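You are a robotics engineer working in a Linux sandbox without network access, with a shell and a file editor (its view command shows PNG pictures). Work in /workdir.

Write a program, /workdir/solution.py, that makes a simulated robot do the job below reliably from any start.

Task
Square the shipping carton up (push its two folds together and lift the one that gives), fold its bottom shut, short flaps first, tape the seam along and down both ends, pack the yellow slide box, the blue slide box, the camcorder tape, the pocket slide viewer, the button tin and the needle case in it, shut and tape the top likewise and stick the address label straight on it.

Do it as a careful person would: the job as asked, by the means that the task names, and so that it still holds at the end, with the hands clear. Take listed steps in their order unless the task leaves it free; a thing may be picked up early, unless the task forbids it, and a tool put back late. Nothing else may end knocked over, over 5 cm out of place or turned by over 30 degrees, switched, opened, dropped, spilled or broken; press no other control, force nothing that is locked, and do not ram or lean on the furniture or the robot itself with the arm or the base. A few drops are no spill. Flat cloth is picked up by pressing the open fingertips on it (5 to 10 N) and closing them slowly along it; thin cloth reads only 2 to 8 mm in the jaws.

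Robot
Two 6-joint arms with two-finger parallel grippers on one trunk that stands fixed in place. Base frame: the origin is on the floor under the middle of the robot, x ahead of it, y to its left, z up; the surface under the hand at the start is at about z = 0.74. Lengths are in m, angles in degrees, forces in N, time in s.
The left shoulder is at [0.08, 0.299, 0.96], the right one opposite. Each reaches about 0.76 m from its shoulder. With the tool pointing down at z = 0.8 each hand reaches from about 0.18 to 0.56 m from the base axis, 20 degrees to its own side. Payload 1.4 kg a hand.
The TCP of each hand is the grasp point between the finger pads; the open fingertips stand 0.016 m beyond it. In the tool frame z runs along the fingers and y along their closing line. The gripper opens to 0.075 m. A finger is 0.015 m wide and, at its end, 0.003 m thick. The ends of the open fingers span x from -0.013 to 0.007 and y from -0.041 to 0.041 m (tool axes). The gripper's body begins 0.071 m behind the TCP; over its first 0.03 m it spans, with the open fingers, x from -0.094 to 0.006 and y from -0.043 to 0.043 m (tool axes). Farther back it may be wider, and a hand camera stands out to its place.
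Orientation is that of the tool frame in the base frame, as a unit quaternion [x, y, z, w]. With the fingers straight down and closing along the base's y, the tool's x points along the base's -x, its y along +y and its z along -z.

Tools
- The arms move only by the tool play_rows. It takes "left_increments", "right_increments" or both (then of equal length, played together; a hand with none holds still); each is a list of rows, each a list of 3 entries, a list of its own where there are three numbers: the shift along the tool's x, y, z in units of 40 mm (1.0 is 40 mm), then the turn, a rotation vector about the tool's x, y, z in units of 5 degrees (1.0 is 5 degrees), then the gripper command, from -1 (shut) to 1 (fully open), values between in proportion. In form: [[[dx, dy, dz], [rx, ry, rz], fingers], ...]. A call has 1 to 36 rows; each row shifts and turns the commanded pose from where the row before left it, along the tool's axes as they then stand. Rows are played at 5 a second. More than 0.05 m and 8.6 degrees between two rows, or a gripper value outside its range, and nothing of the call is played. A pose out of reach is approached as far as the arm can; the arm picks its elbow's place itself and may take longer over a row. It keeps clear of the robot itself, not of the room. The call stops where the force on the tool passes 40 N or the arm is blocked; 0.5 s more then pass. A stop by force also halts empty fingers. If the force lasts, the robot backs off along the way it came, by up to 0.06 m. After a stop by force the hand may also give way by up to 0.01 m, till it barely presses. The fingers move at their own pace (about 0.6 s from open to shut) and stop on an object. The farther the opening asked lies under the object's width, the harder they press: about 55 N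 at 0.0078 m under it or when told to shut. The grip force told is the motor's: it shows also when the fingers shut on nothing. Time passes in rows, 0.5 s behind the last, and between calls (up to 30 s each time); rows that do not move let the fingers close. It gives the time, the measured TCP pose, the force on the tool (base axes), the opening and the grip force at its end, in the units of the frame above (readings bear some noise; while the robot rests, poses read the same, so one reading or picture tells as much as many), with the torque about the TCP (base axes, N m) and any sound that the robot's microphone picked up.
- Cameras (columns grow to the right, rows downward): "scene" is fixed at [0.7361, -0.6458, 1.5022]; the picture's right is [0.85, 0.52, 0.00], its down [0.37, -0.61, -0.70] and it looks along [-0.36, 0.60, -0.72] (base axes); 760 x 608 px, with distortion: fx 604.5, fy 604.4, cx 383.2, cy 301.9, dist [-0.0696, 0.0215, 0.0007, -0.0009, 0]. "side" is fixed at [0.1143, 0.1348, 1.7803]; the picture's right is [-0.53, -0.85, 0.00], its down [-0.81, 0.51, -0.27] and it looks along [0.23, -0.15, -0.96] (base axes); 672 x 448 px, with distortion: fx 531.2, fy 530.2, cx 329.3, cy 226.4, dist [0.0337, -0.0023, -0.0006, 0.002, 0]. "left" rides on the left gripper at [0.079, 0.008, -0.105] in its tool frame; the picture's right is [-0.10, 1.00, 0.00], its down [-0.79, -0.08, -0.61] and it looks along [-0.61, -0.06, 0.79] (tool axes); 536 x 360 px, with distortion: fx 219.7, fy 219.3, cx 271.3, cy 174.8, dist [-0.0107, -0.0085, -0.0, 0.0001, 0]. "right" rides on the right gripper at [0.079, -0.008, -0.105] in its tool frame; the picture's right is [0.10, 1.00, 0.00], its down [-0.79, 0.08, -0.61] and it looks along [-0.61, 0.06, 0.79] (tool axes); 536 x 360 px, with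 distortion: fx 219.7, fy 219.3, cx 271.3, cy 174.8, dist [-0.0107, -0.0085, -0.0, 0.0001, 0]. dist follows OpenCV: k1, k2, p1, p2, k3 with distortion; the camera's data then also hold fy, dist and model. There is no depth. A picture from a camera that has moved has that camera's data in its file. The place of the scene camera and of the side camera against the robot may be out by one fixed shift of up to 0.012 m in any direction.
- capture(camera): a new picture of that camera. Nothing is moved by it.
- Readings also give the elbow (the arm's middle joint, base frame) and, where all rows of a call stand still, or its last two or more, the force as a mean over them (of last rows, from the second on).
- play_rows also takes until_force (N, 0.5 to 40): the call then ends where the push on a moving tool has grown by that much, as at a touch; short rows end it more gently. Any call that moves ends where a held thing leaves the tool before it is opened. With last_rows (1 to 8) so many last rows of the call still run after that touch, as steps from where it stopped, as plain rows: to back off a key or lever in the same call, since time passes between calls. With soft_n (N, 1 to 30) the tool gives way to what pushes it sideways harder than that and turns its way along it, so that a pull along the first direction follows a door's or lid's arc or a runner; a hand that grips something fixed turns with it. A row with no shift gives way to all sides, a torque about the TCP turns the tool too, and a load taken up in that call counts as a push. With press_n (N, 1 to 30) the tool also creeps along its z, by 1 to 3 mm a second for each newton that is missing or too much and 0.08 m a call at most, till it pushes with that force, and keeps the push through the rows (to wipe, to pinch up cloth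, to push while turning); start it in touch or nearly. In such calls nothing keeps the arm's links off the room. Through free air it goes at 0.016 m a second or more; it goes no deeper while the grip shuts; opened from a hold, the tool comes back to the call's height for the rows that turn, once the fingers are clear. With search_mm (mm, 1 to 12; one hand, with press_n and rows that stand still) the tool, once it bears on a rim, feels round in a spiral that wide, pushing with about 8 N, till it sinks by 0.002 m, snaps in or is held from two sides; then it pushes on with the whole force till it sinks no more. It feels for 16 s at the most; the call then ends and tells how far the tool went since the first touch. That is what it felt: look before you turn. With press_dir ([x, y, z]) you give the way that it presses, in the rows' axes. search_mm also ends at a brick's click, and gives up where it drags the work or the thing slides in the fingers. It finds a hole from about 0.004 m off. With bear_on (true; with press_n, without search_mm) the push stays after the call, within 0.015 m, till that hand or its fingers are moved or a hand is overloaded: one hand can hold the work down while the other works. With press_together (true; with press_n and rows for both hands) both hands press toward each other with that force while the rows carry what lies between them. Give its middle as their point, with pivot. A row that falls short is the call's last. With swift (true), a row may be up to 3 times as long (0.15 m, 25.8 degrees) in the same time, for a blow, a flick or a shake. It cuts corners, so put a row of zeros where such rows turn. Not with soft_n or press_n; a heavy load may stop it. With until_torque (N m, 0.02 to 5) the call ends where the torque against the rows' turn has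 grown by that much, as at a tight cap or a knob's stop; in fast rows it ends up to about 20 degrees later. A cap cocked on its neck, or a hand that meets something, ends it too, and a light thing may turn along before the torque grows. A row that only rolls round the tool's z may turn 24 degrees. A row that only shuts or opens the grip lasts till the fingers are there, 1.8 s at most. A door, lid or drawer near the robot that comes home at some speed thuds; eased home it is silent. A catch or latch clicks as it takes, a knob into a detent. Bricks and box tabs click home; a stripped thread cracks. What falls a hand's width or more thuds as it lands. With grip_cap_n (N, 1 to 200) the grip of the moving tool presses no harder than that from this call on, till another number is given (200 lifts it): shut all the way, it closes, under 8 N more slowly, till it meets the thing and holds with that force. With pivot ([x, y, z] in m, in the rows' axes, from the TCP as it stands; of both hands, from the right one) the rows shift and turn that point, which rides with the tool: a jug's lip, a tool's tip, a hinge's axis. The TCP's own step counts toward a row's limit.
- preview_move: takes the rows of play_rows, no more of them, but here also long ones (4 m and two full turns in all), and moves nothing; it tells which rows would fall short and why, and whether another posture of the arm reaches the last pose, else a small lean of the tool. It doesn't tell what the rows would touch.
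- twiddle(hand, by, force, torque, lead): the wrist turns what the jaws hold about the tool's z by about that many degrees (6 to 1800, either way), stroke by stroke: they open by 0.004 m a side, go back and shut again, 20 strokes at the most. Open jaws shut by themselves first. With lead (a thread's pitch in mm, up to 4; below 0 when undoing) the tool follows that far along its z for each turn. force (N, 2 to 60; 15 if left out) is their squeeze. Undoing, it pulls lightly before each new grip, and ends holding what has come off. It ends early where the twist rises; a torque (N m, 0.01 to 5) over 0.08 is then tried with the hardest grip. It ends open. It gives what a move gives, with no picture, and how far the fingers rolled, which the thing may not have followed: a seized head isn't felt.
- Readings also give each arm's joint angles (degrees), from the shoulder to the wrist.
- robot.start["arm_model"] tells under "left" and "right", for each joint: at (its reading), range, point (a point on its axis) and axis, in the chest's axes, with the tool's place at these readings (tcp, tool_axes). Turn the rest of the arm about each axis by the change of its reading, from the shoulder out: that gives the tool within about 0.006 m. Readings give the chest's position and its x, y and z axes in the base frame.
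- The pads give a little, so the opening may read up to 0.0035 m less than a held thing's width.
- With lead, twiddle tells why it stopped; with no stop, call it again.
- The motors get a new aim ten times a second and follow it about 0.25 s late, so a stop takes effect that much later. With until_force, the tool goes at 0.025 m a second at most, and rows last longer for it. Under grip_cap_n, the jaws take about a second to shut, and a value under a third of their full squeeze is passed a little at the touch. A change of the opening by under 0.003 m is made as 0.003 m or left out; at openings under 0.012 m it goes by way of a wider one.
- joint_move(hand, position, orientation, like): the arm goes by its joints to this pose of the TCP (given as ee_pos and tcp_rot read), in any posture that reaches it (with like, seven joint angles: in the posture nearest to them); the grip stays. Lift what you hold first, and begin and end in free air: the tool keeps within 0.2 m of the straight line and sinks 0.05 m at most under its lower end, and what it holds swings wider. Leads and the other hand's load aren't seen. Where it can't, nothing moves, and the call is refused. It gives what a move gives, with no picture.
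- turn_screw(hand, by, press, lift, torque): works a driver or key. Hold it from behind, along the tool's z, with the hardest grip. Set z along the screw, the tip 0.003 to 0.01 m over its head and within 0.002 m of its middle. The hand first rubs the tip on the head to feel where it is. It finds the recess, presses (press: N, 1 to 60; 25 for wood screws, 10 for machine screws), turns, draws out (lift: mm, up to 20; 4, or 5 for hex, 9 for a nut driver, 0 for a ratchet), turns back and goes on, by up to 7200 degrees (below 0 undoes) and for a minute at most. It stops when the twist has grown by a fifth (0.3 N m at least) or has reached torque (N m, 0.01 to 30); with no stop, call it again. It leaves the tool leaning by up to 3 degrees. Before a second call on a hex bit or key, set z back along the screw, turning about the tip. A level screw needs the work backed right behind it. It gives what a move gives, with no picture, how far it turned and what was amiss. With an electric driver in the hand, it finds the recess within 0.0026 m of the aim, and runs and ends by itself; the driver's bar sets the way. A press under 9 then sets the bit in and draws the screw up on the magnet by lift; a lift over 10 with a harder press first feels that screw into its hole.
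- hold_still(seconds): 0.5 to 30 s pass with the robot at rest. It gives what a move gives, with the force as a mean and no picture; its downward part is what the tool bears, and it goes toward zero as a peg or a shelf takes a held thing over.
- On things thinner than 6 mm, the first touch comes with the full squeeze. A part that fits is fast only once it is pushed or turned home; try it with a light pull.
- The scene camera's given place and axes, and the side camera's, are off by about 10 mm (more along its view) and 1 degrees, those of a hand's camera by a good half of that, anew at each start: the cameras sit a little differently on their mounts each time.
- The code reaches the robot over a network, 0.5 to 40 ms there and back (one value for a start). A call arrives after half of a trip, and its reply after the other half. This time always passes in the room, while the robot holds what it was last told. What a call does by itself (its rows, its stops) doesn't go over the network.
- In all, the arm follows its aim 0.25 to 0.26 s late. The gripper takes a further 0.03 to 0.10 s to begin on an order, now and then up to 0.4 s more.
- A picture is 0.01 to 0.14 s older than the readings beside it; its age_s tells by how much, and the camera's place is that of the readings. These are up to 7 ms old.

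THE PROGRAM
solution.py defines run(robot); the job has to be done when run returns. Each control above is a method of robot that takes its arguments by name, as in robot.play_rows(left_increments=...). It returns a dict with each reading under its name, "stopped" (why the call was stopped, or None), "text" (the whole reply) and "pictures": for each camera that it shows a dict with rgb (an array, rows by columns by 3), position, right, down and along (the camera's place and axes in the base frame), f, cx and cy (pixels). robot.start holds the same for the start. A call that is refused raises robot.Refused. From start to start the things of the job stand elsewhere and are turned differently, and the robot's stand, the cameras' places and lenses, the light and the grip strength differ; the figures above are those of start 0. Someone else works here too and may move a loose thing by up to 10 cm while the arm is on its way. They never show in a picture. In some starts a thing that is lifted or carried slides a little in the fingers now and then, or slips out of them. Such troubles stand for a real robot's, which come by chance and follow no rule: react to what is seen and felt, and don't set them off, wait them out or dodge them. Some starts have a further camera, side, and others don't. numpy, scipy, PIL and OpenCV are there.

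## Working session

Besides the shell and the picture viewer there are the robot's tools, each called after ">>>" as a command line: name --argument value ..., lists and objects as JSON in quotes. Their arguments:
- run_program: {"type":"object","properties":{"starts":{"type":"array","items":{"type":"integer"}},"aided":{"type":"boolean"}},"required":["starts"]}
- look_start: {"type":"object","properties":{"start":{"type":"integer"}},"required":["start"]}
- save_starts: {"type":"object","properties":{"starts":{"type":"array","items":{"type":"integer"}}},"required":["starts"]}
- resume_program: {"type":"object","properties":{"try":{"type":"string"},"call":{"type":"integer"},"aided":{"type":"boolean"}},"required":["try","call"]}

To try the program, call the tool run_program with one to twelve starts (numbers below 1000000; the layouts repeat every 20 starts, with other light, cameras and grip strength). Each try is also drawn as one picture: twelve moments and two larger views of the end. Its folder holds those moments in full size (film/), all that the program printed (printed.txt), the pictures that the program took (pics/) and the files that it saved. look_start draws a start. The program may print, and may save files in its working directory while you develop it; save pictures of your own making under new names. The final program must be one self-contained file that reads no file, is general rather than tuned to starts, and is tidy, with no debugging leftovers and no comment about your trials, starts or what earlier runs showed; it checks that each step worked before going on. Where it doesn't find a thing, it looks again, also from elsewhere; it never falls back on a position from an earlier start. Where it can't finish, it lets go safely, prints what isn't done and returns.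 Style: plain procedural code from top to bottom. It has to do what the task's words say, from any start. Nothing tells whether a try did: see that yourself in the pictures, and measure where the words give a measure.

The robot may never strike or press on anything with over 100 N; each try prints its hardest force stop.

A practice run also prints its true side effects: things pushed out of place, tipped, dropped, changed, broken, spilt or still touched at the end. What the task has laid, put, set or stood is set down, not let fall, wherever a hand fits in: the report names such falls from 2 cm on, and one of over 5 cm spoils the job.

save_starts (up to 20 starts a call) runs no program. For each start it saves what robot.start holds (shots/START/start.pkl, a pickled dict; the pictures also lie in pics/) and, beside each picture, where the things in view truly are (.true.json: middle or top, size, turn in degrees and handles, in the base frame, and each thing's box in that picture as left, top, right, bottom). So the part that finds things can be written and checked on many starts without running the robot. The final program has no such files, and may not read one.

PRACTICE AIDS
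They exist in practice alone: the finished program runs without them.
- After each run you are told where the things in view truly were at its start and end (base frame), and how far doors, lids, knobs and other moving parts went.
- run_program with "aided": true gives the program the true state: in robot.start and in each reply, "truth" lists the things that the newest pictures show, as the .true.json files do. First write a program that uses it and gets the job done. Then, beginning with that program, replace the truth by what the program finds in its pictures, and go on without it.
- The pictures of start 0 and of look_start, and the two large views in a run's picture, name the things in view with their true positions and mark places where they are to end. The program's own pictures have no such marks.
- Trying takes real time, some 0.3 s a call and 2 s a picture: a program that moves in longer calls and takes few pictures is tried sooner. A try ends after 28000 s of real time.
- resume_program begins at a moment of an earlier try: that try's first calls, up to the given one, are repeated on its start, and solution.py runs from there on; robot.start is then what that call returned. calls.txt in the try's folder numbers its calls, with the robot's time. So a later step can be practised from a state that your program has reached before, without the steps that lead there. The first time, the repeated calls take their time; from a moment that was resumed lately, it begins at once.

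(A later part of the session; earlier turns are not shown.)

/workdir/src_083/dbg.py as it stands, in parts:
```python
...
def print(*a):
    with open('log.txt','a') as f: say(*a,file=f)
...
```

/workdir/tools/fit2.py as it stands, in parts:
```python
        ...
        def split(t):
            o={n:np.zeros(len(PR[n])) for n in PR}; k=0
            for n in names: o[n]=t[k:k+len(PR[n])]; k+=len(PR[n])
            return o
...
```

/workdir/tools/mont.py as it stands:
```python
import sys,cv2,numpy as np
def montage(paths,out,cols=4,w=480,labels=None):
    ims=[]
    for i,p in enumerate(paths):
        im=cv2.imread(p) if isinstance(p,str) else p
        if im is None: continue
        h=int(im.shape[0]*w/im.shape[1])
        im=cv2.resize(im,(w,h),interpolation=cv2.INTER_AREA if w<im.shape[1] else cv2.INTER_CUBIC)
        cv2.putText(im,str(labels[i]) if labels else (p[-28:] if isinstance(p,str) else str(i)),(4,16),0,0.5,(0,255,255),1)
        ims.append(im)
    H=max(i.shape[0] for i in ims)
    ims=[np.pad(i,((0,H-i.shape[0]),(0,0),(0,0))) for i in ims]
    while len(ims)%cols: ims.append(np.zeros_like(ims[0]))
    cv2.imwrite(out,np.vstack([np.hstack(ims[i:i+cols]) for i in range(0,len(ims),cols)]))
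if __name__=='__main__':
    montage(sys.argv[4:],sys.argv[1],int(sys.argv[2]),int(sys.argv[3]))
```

```bash
cd /workdir && cat > tools/packed.py <<'EOF'
import sys,glob,os,cv2
sys.path.insert(0,'/workdir/tools')
from mont import montage
ims=[];lab=[]
for d in sorted(glob.glob(f'/workdir/runs/{sys.argv[1]}_*')):
    fs=sorted((int(os.path.basename(f).split('_')[0]),os.path.basename(f).split('_')[1][:-4],f) for f in glob.glob(d+'/pics/*.png'))
    # the packing is the longest stretch without a picture of the right hand's camera
    r=[i for i,(n,c,f) in enumerate(fs) if c=='right']
    a,b=max(zip(r,r[1:]),key=lambda p:p[1]-p[0])
    L=[x for x in fs[a:b] if x[1]=='left']
    print(d,[x[0] for x in L[-6:]])
    n,c,f=L[int(sys.argv[2])]
    ims.append(cv2.imread(f)); lab.append(d.split('start')[-1]+' '+str(n))
montage(ims,'/workdir/v/m2.png',3,640,lab)
EOF
python3 tools/packed.py 083 -4; for d in runs/083_*; do cmp $d/solution.py solution.py; done
```

```text
/workdir/runs/083_start10010 [657, 672, 681, 683, 685, 690]
/workdir/runs/083_start10112 [600, 610, 622, 624, 626, 631]
/workdir/runs/083_start9001 [593, 606, 614, 616, 618, 623]
/workdir/runs/083_start9111 [639, 652, 661, 663, 665, 670]
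/workdir/runs/083_start9214 [596, 608, 615, 617, 619, 624]
/workdir/runs/083_start9315 [614, 629, 641, 643, 645, 650]
/workdir/runs/083_start9416 [652, 665, 672, 674, 676, 681]
/workdir/runs/083_start9517 [597, 611, 620, 622, 624, 629]
/workdir/runs/083_start9618 [595, 608, 615, 617, 619, 624]
/workdir/runs/083_start9719 [621, 634, 642, 644, 646, 651]
/workdir/runs/083_start9805 [600, 612, 624, 626, 628, 633]
/workdir/runs/083_start9908 [656, 670, 681, 683, 685, 690]
```

View /workdir/v/m2.png

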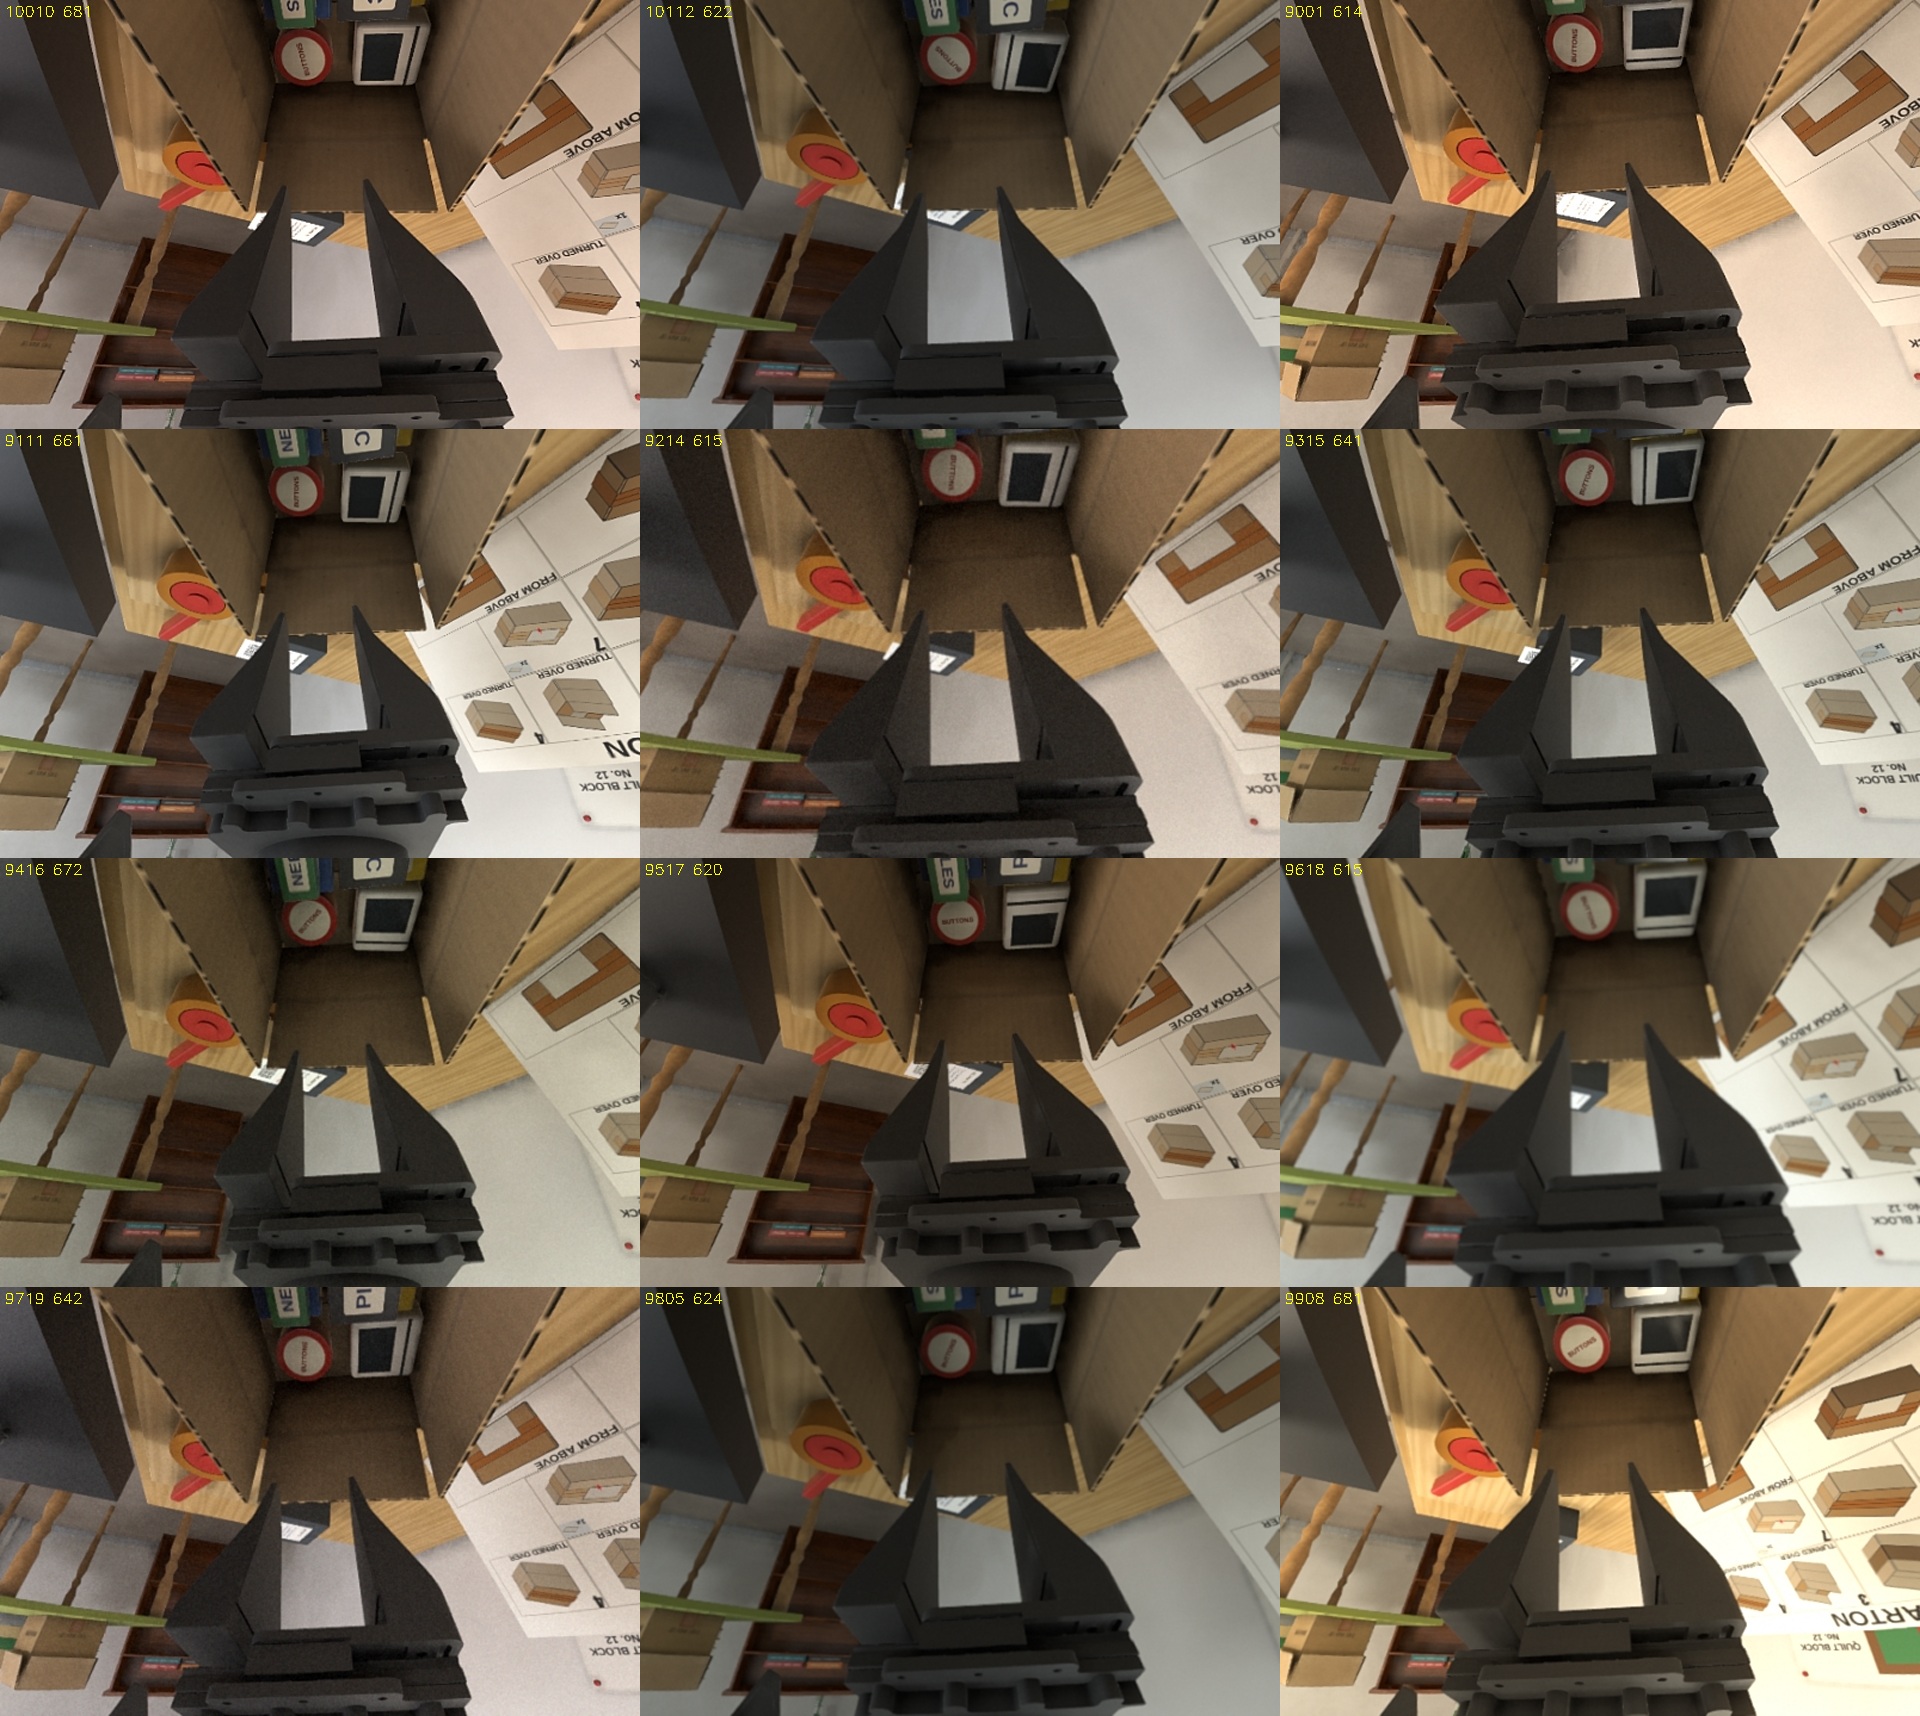

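```bash
cd /workdir && python3 tools/packed.py 083 -3 >/dev/null; sed -n '440,475p' runs/083_start9805/calls.txt | cut -c1-220; grep -n -i -E "slip|thud|left the|Lost|dropped" solution.py | head -40
```

```text
440 580.8 s play_rows
441 581.5 s play_rows
442 582.3 s play_rows
443 583.0 s play_rows
444 583.7 s play_rows
445 584.5 s play_rows
446 585.2 s play_rows
447 585.9 s play_rows
448 586.6 s play_rows
449 587.4 s play_rows
450 588.5 s play_rows
451 591.2 s play_rows
452 596.8 s play_rows
453 596.8 s capture
454 596.9 s capture
455 598.0 s play_rows
456 598.9 s play_rows
457 599.6 s play_rows
458 600.4 s play_rows
459 601.1 s play_rows
460 602.0 s play_rows
461 602.9 s play_rows
462 603.9 s play_rows
463 605.8 s play_rows
464 606.9 s play_rows
465 612.8 s play_rows
466 612.8 s capture
467 612.8 s capture
468 615.3 s play_rows
469 616.0 s play_rows
470 616.7 s play_rows
471 617.4 s play_rows
472 618.2 s play_rows
473 618.9 s play_rows
474 619.6 s play_rows
475 620.4 s play_rows
128:class Slipped(Failed):
304:    if stopped and 'left the tool' in stopped and not S['carried']:
311:            raise Slipped(f'something slipped out of the {h} hand')
1133:    """Do the step, and begin it again if what it carries slips out of the hand."""
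1135:        with suppress(Slipped):
1338:    """Lay the carton on its back; if it slips from the pinch, it may still stand or lie short of its place."""
1355:    raise Failed('the carton keeps slipping from between the hands')
1761:        with suppress(Slipped):
```

View /workdir/v/m2.png

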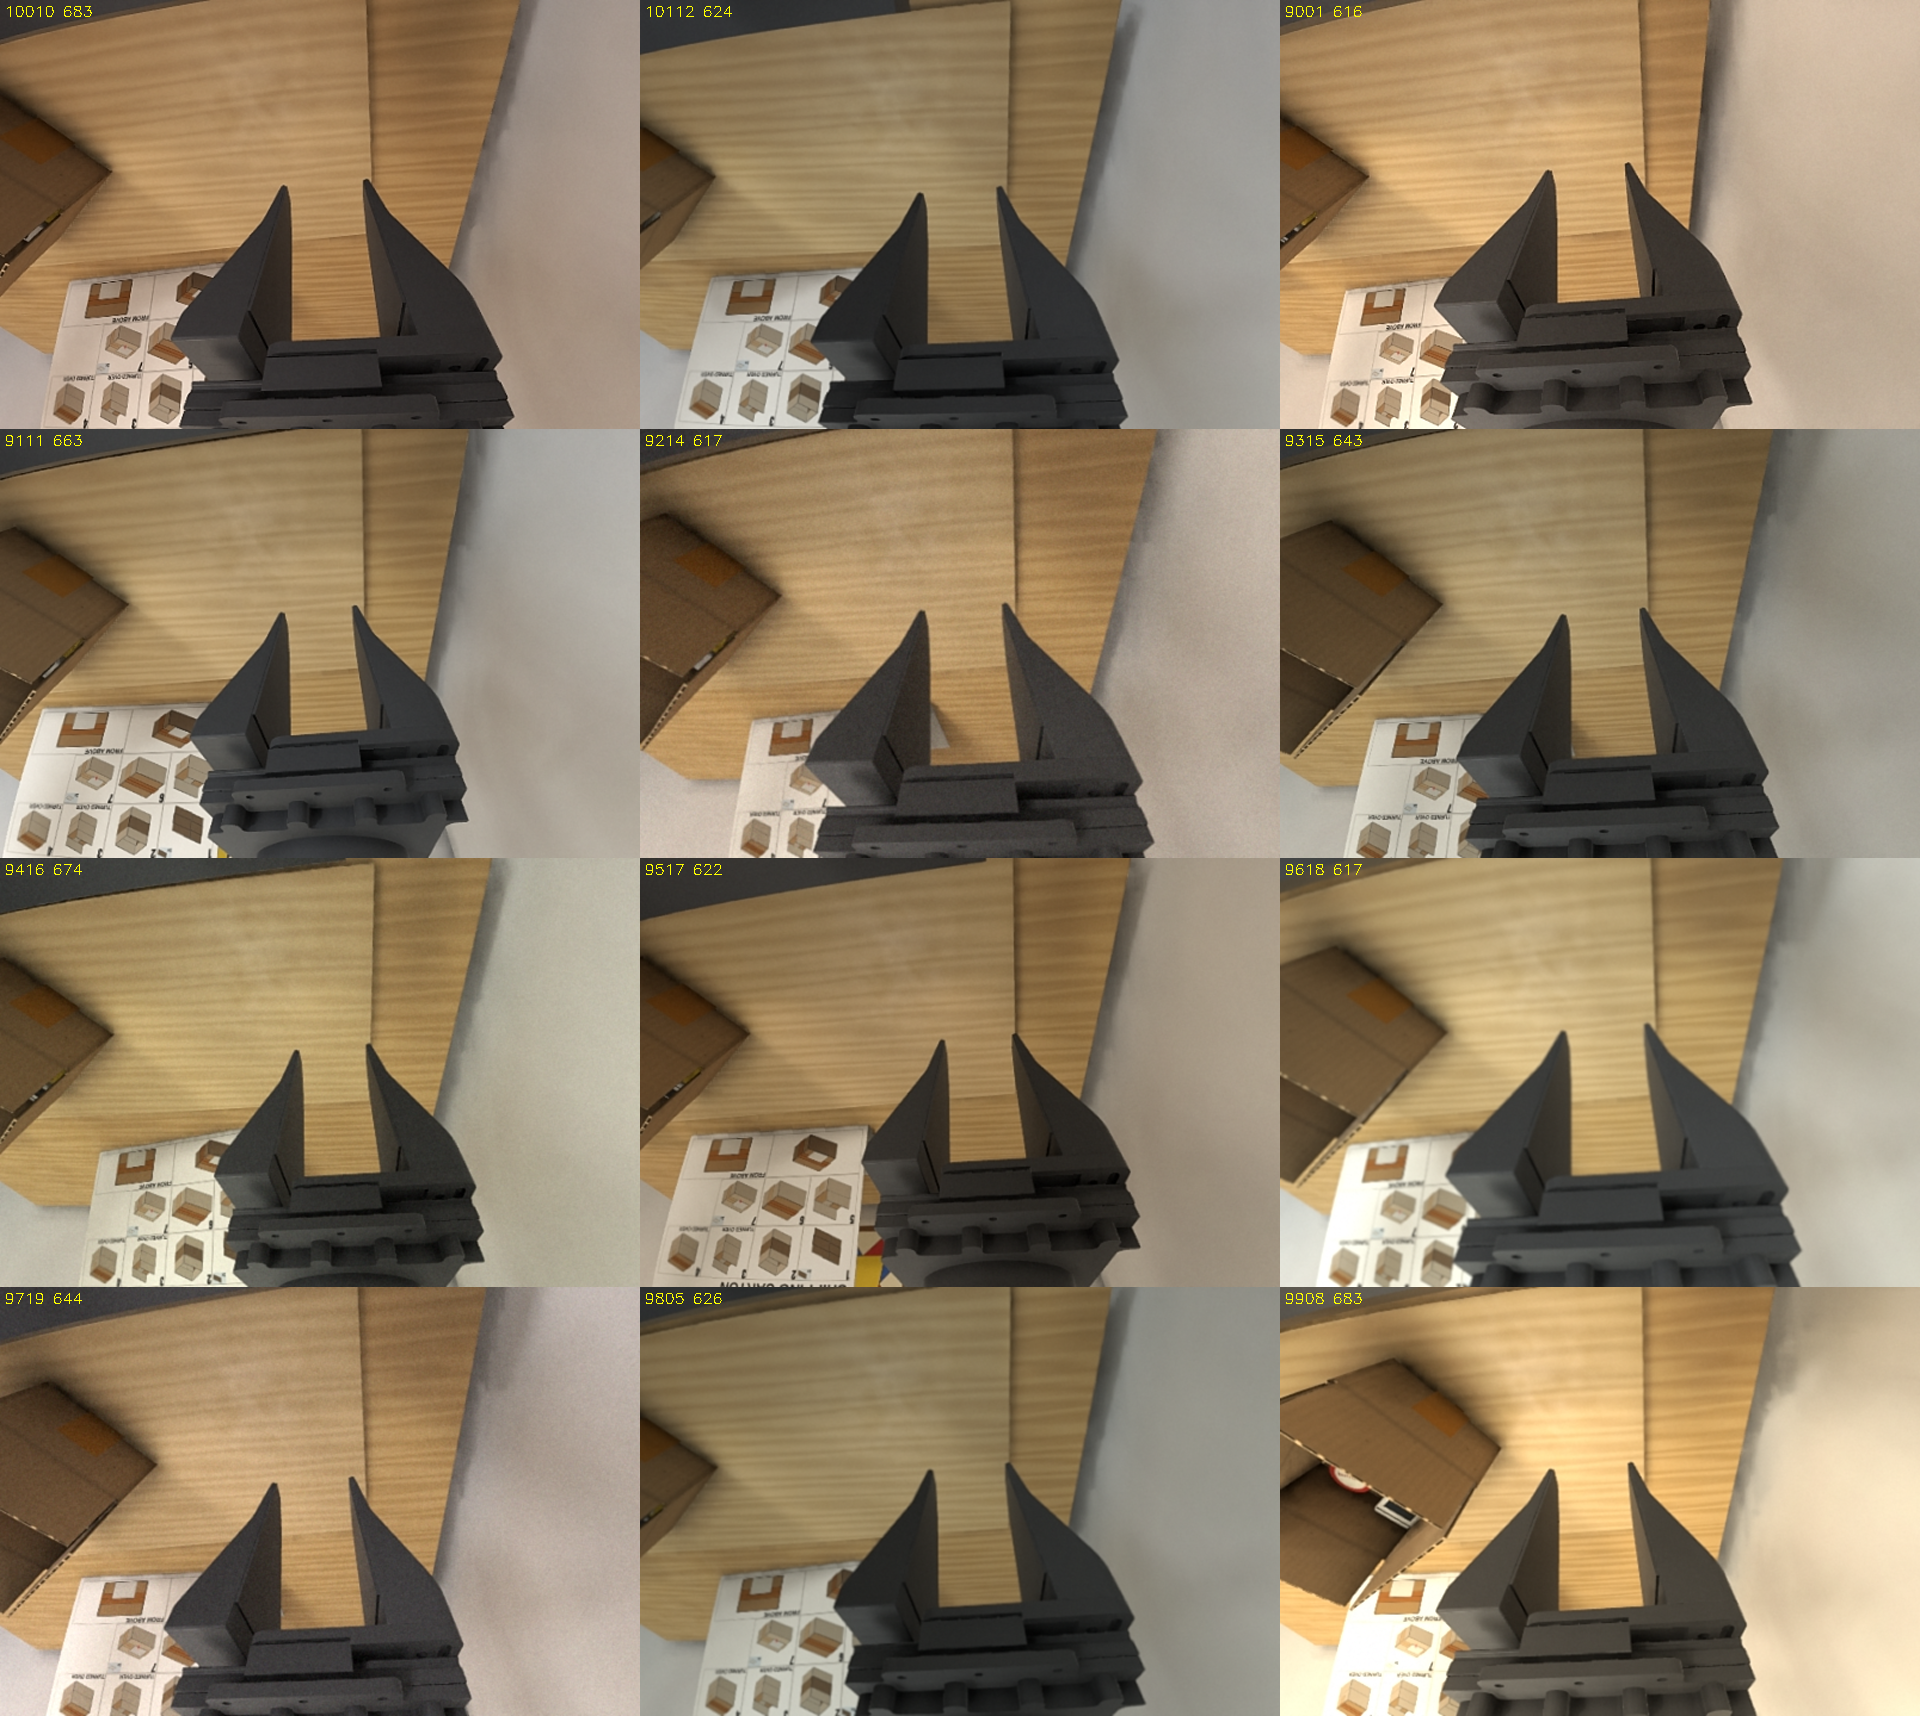

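```bash
cd /workdir && python3 - <<'EOF'
import sys,cv2
sys.path.insert(0,'tools')
from mont import montage
fs=['runs/083_start9805/pics/'+n for n in ('592_left.png','624_left.png','623_scene.png','632_scene.png')]
montage([cv2.imread(f) for f in fs],'v/m3.png',2,800,[f.split('/')[-1] for f in fs])
EOF
grep -n -i -E "truth|open\(|pickle|imwrite|np\.save|np\.load|debug|trial|TODO|start [0-9]|earlier run|print\(" solution.py; python3 -m pyflakes solution.py 2>&1 | head; sed -n '1,30p' solution.py; tail -60 solution.py
```

```text
1622:    print('Not done: some of the seam still looks bare after three strips of tape.')
1928:    todo = [('find the things', get_ready), ('square the carton up', open_carton), ('stand it up', stand_on_flaps),
1935:        while todo:
1936:            todo[0][1]()
1937:            del todo[0]
1939:        print(f'Stopped: {trouble}. Not done: ' + ', '.join(task for task, _ in todo) + '.')
python3.13: No module named pyflakes
import re
from contextlib import suppress

import numpy as np
import cv2
from scipy.ndimage import maximum_filter
from scipy.spatial.transform import Rotation as Rot
from scipy.optimize import least_squares

HANDS = ('left', 'right')
SIDE = {'left': 1.0, 'right': -1.0}
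X, Y, Z = np.eye(3)
DOWN = np.diag([-1.0, 1.0, -1.0])
LIMITS = np.array([[-148, 148], [-88, 118], [-70, 85], [-88, 88], [-88, 88], [-118, 118]], float)
LINKS = np.array([[0.02, 0, 0], [0, 0, 0.264], [0.245, 0, 0.06], [0.074, 0, 0], [0.1663, 0, 0], [0, 0, -0.044]])
SHOULDERS = {hand: np.array([0.06, 0.3 * SIDE[hand], 0.96]) for hand in HANDS}
AXES = (Z, Y, Y, Y, Z, X)
TOOL_AT_ZERO = np.array([[0, 0, 1.0], [0, 1, 0], [-1, 0, 0]])
# The robot's base, in a frame that is made level with the bench once that has been seen.
BASE = np.eye(4)


def vec(*a):
    return np.array(a, float)


def unit(v):
    return np.asarray(v, float) / np.linalg.norm(v)


    drag(placed(0.44, S['far'], level, yaw))
    fold_long()


def stand_on_bottom():
    clear_bench(S['bay'] + 0.135)
    turn_over()
    stand_up(placed(0.325, S['bay'], ON_BOTTOM, -58))
    find_carton({}, 'left')


def put_label_on():
    clear_of_gun = S['gun home'][1, 3] + 0.22
    if S['carton'][1, 3] < clear_of_gun - 0.01:
        shove(clear_of_gun)
    take_label()
    stick_label()


def tidy_up():
    travel('left', PARK['left'], OPEN)
    for _ in range(3):
        persist(shift_gun, S['gun home'])
        require(find('tape gun', 'right'), 'the tape gun is nowhere to be seen')
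        far, angle = distance(S['things']['tape gun'], S['gun home'])
        if far < 0.025 and angle < 12:
            return travel('right', PARK['right'])
    raise Failed('the tape gun does not stay in its place')


def let_be():
    """Take the pushes off, put back what is carried and bring the hands clear."""
    for hand in HANDS[::-1]:
        with suppress(Failed, S['robot'].Refused):
            ease_off(hand)
    for hand in HANDS[::-1]:
        with suppress(Failed, S['robot'].Refused):
            if hand in S['carried']:
                go(hand, shifted(pose(hand), 0, 0, 0.04), speed=0.08)
                travel(hand, shifted(S['taken at'], 0, 0, 0.05))
                lower(hand, shifted(S['taken at'], 0, 0, 0.003), 0.045)
                unload(hand)
            let_go(hand, gap=width(hand) + 0.02)
            travel(hand, PARK[hand])


def run(robot):
    todo = [('find the things', get_ready), ('square the carton up', open_carton), ('stand it up', stand_on_flaps),
            ('fold the bottom shut', fold_shut), ('tape the bottom', tape_seam),
            ('turn the carton over', stand_on_bottom), ('pack the goods', pack),
            ('fold the top shut', fold_shut), ('tape the top', tape_seam),
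            ('stick the label on', put_label_on), ('put the tape gun back', tidy_up)]
    begin(robot)
    try:
        while todo:
            todo[0][1]()
            del todo[0]
    except (Failed, robot.Refused) as trouble:
        print(f'Stopped: {trouble}. Not done: ' + ', '.join(task for task, _ in todo) + '.')
        let_be()
```

View /workdir/v/m3.png

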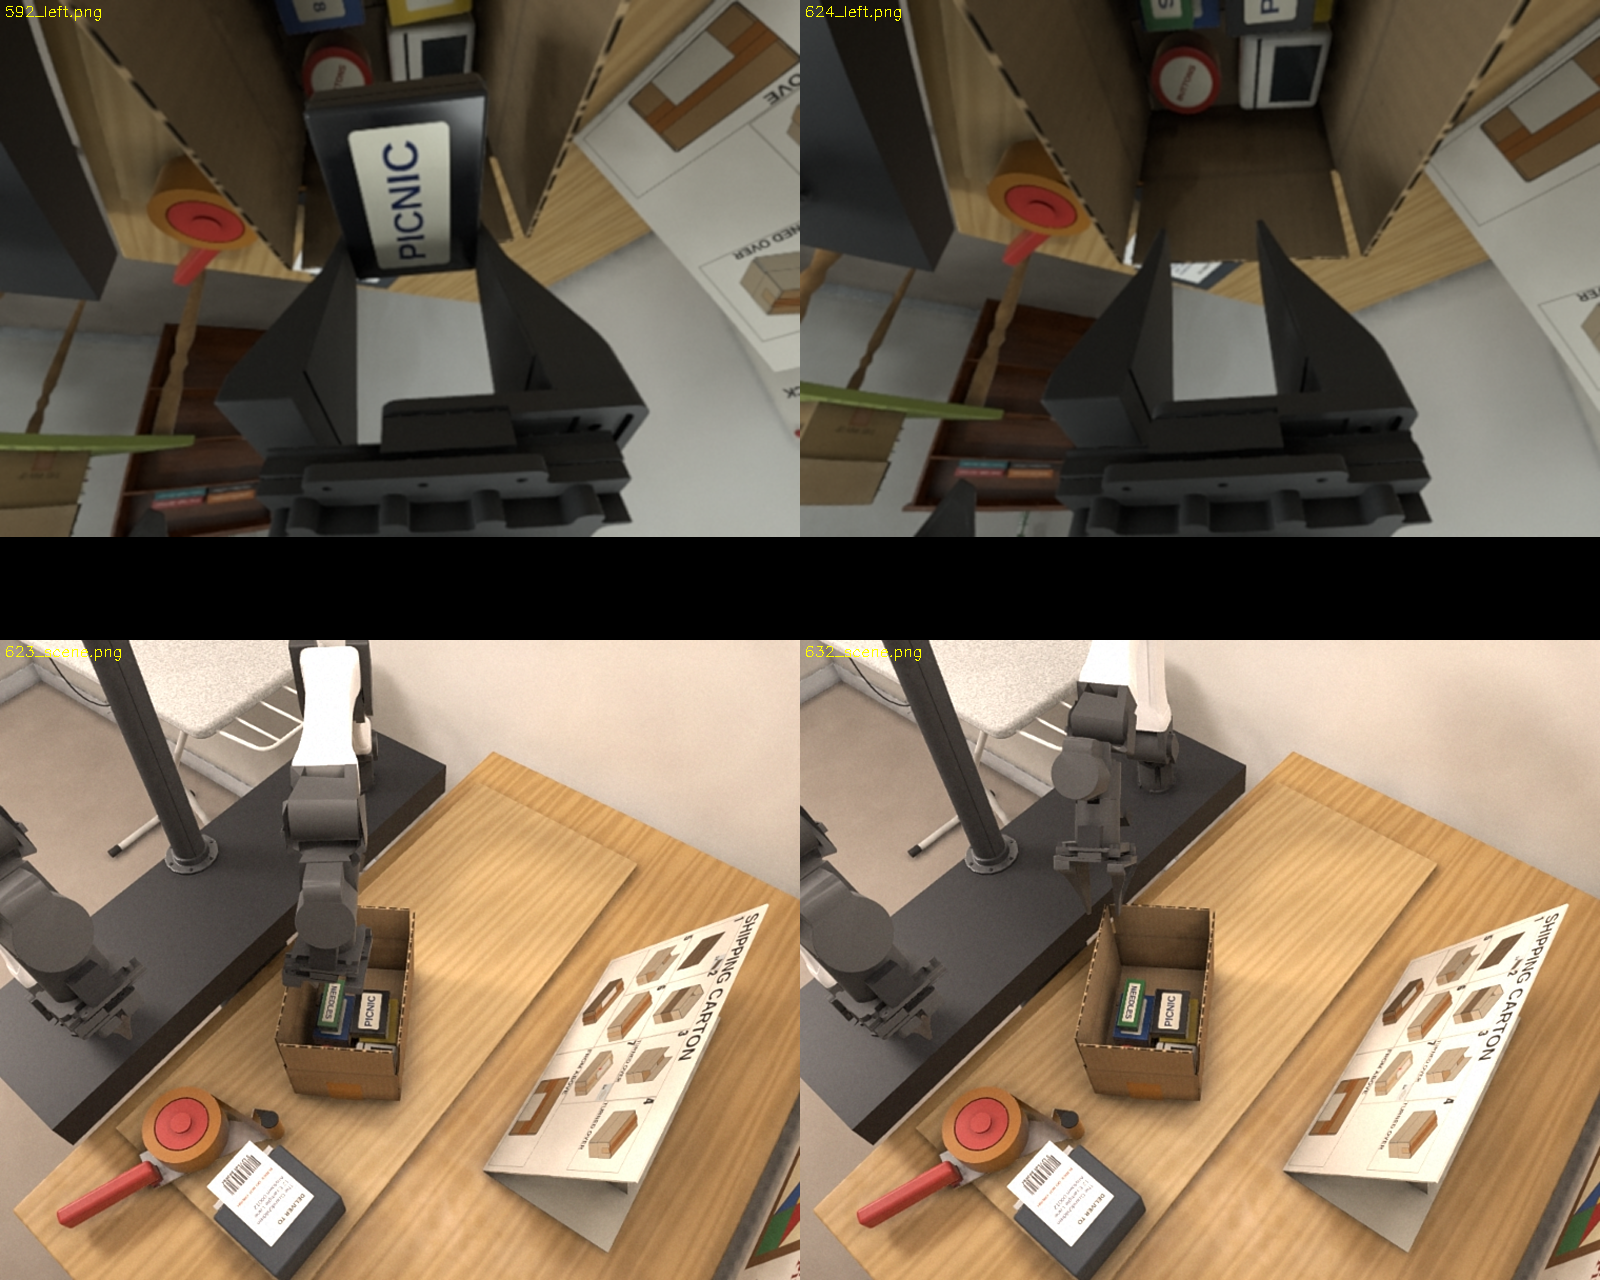

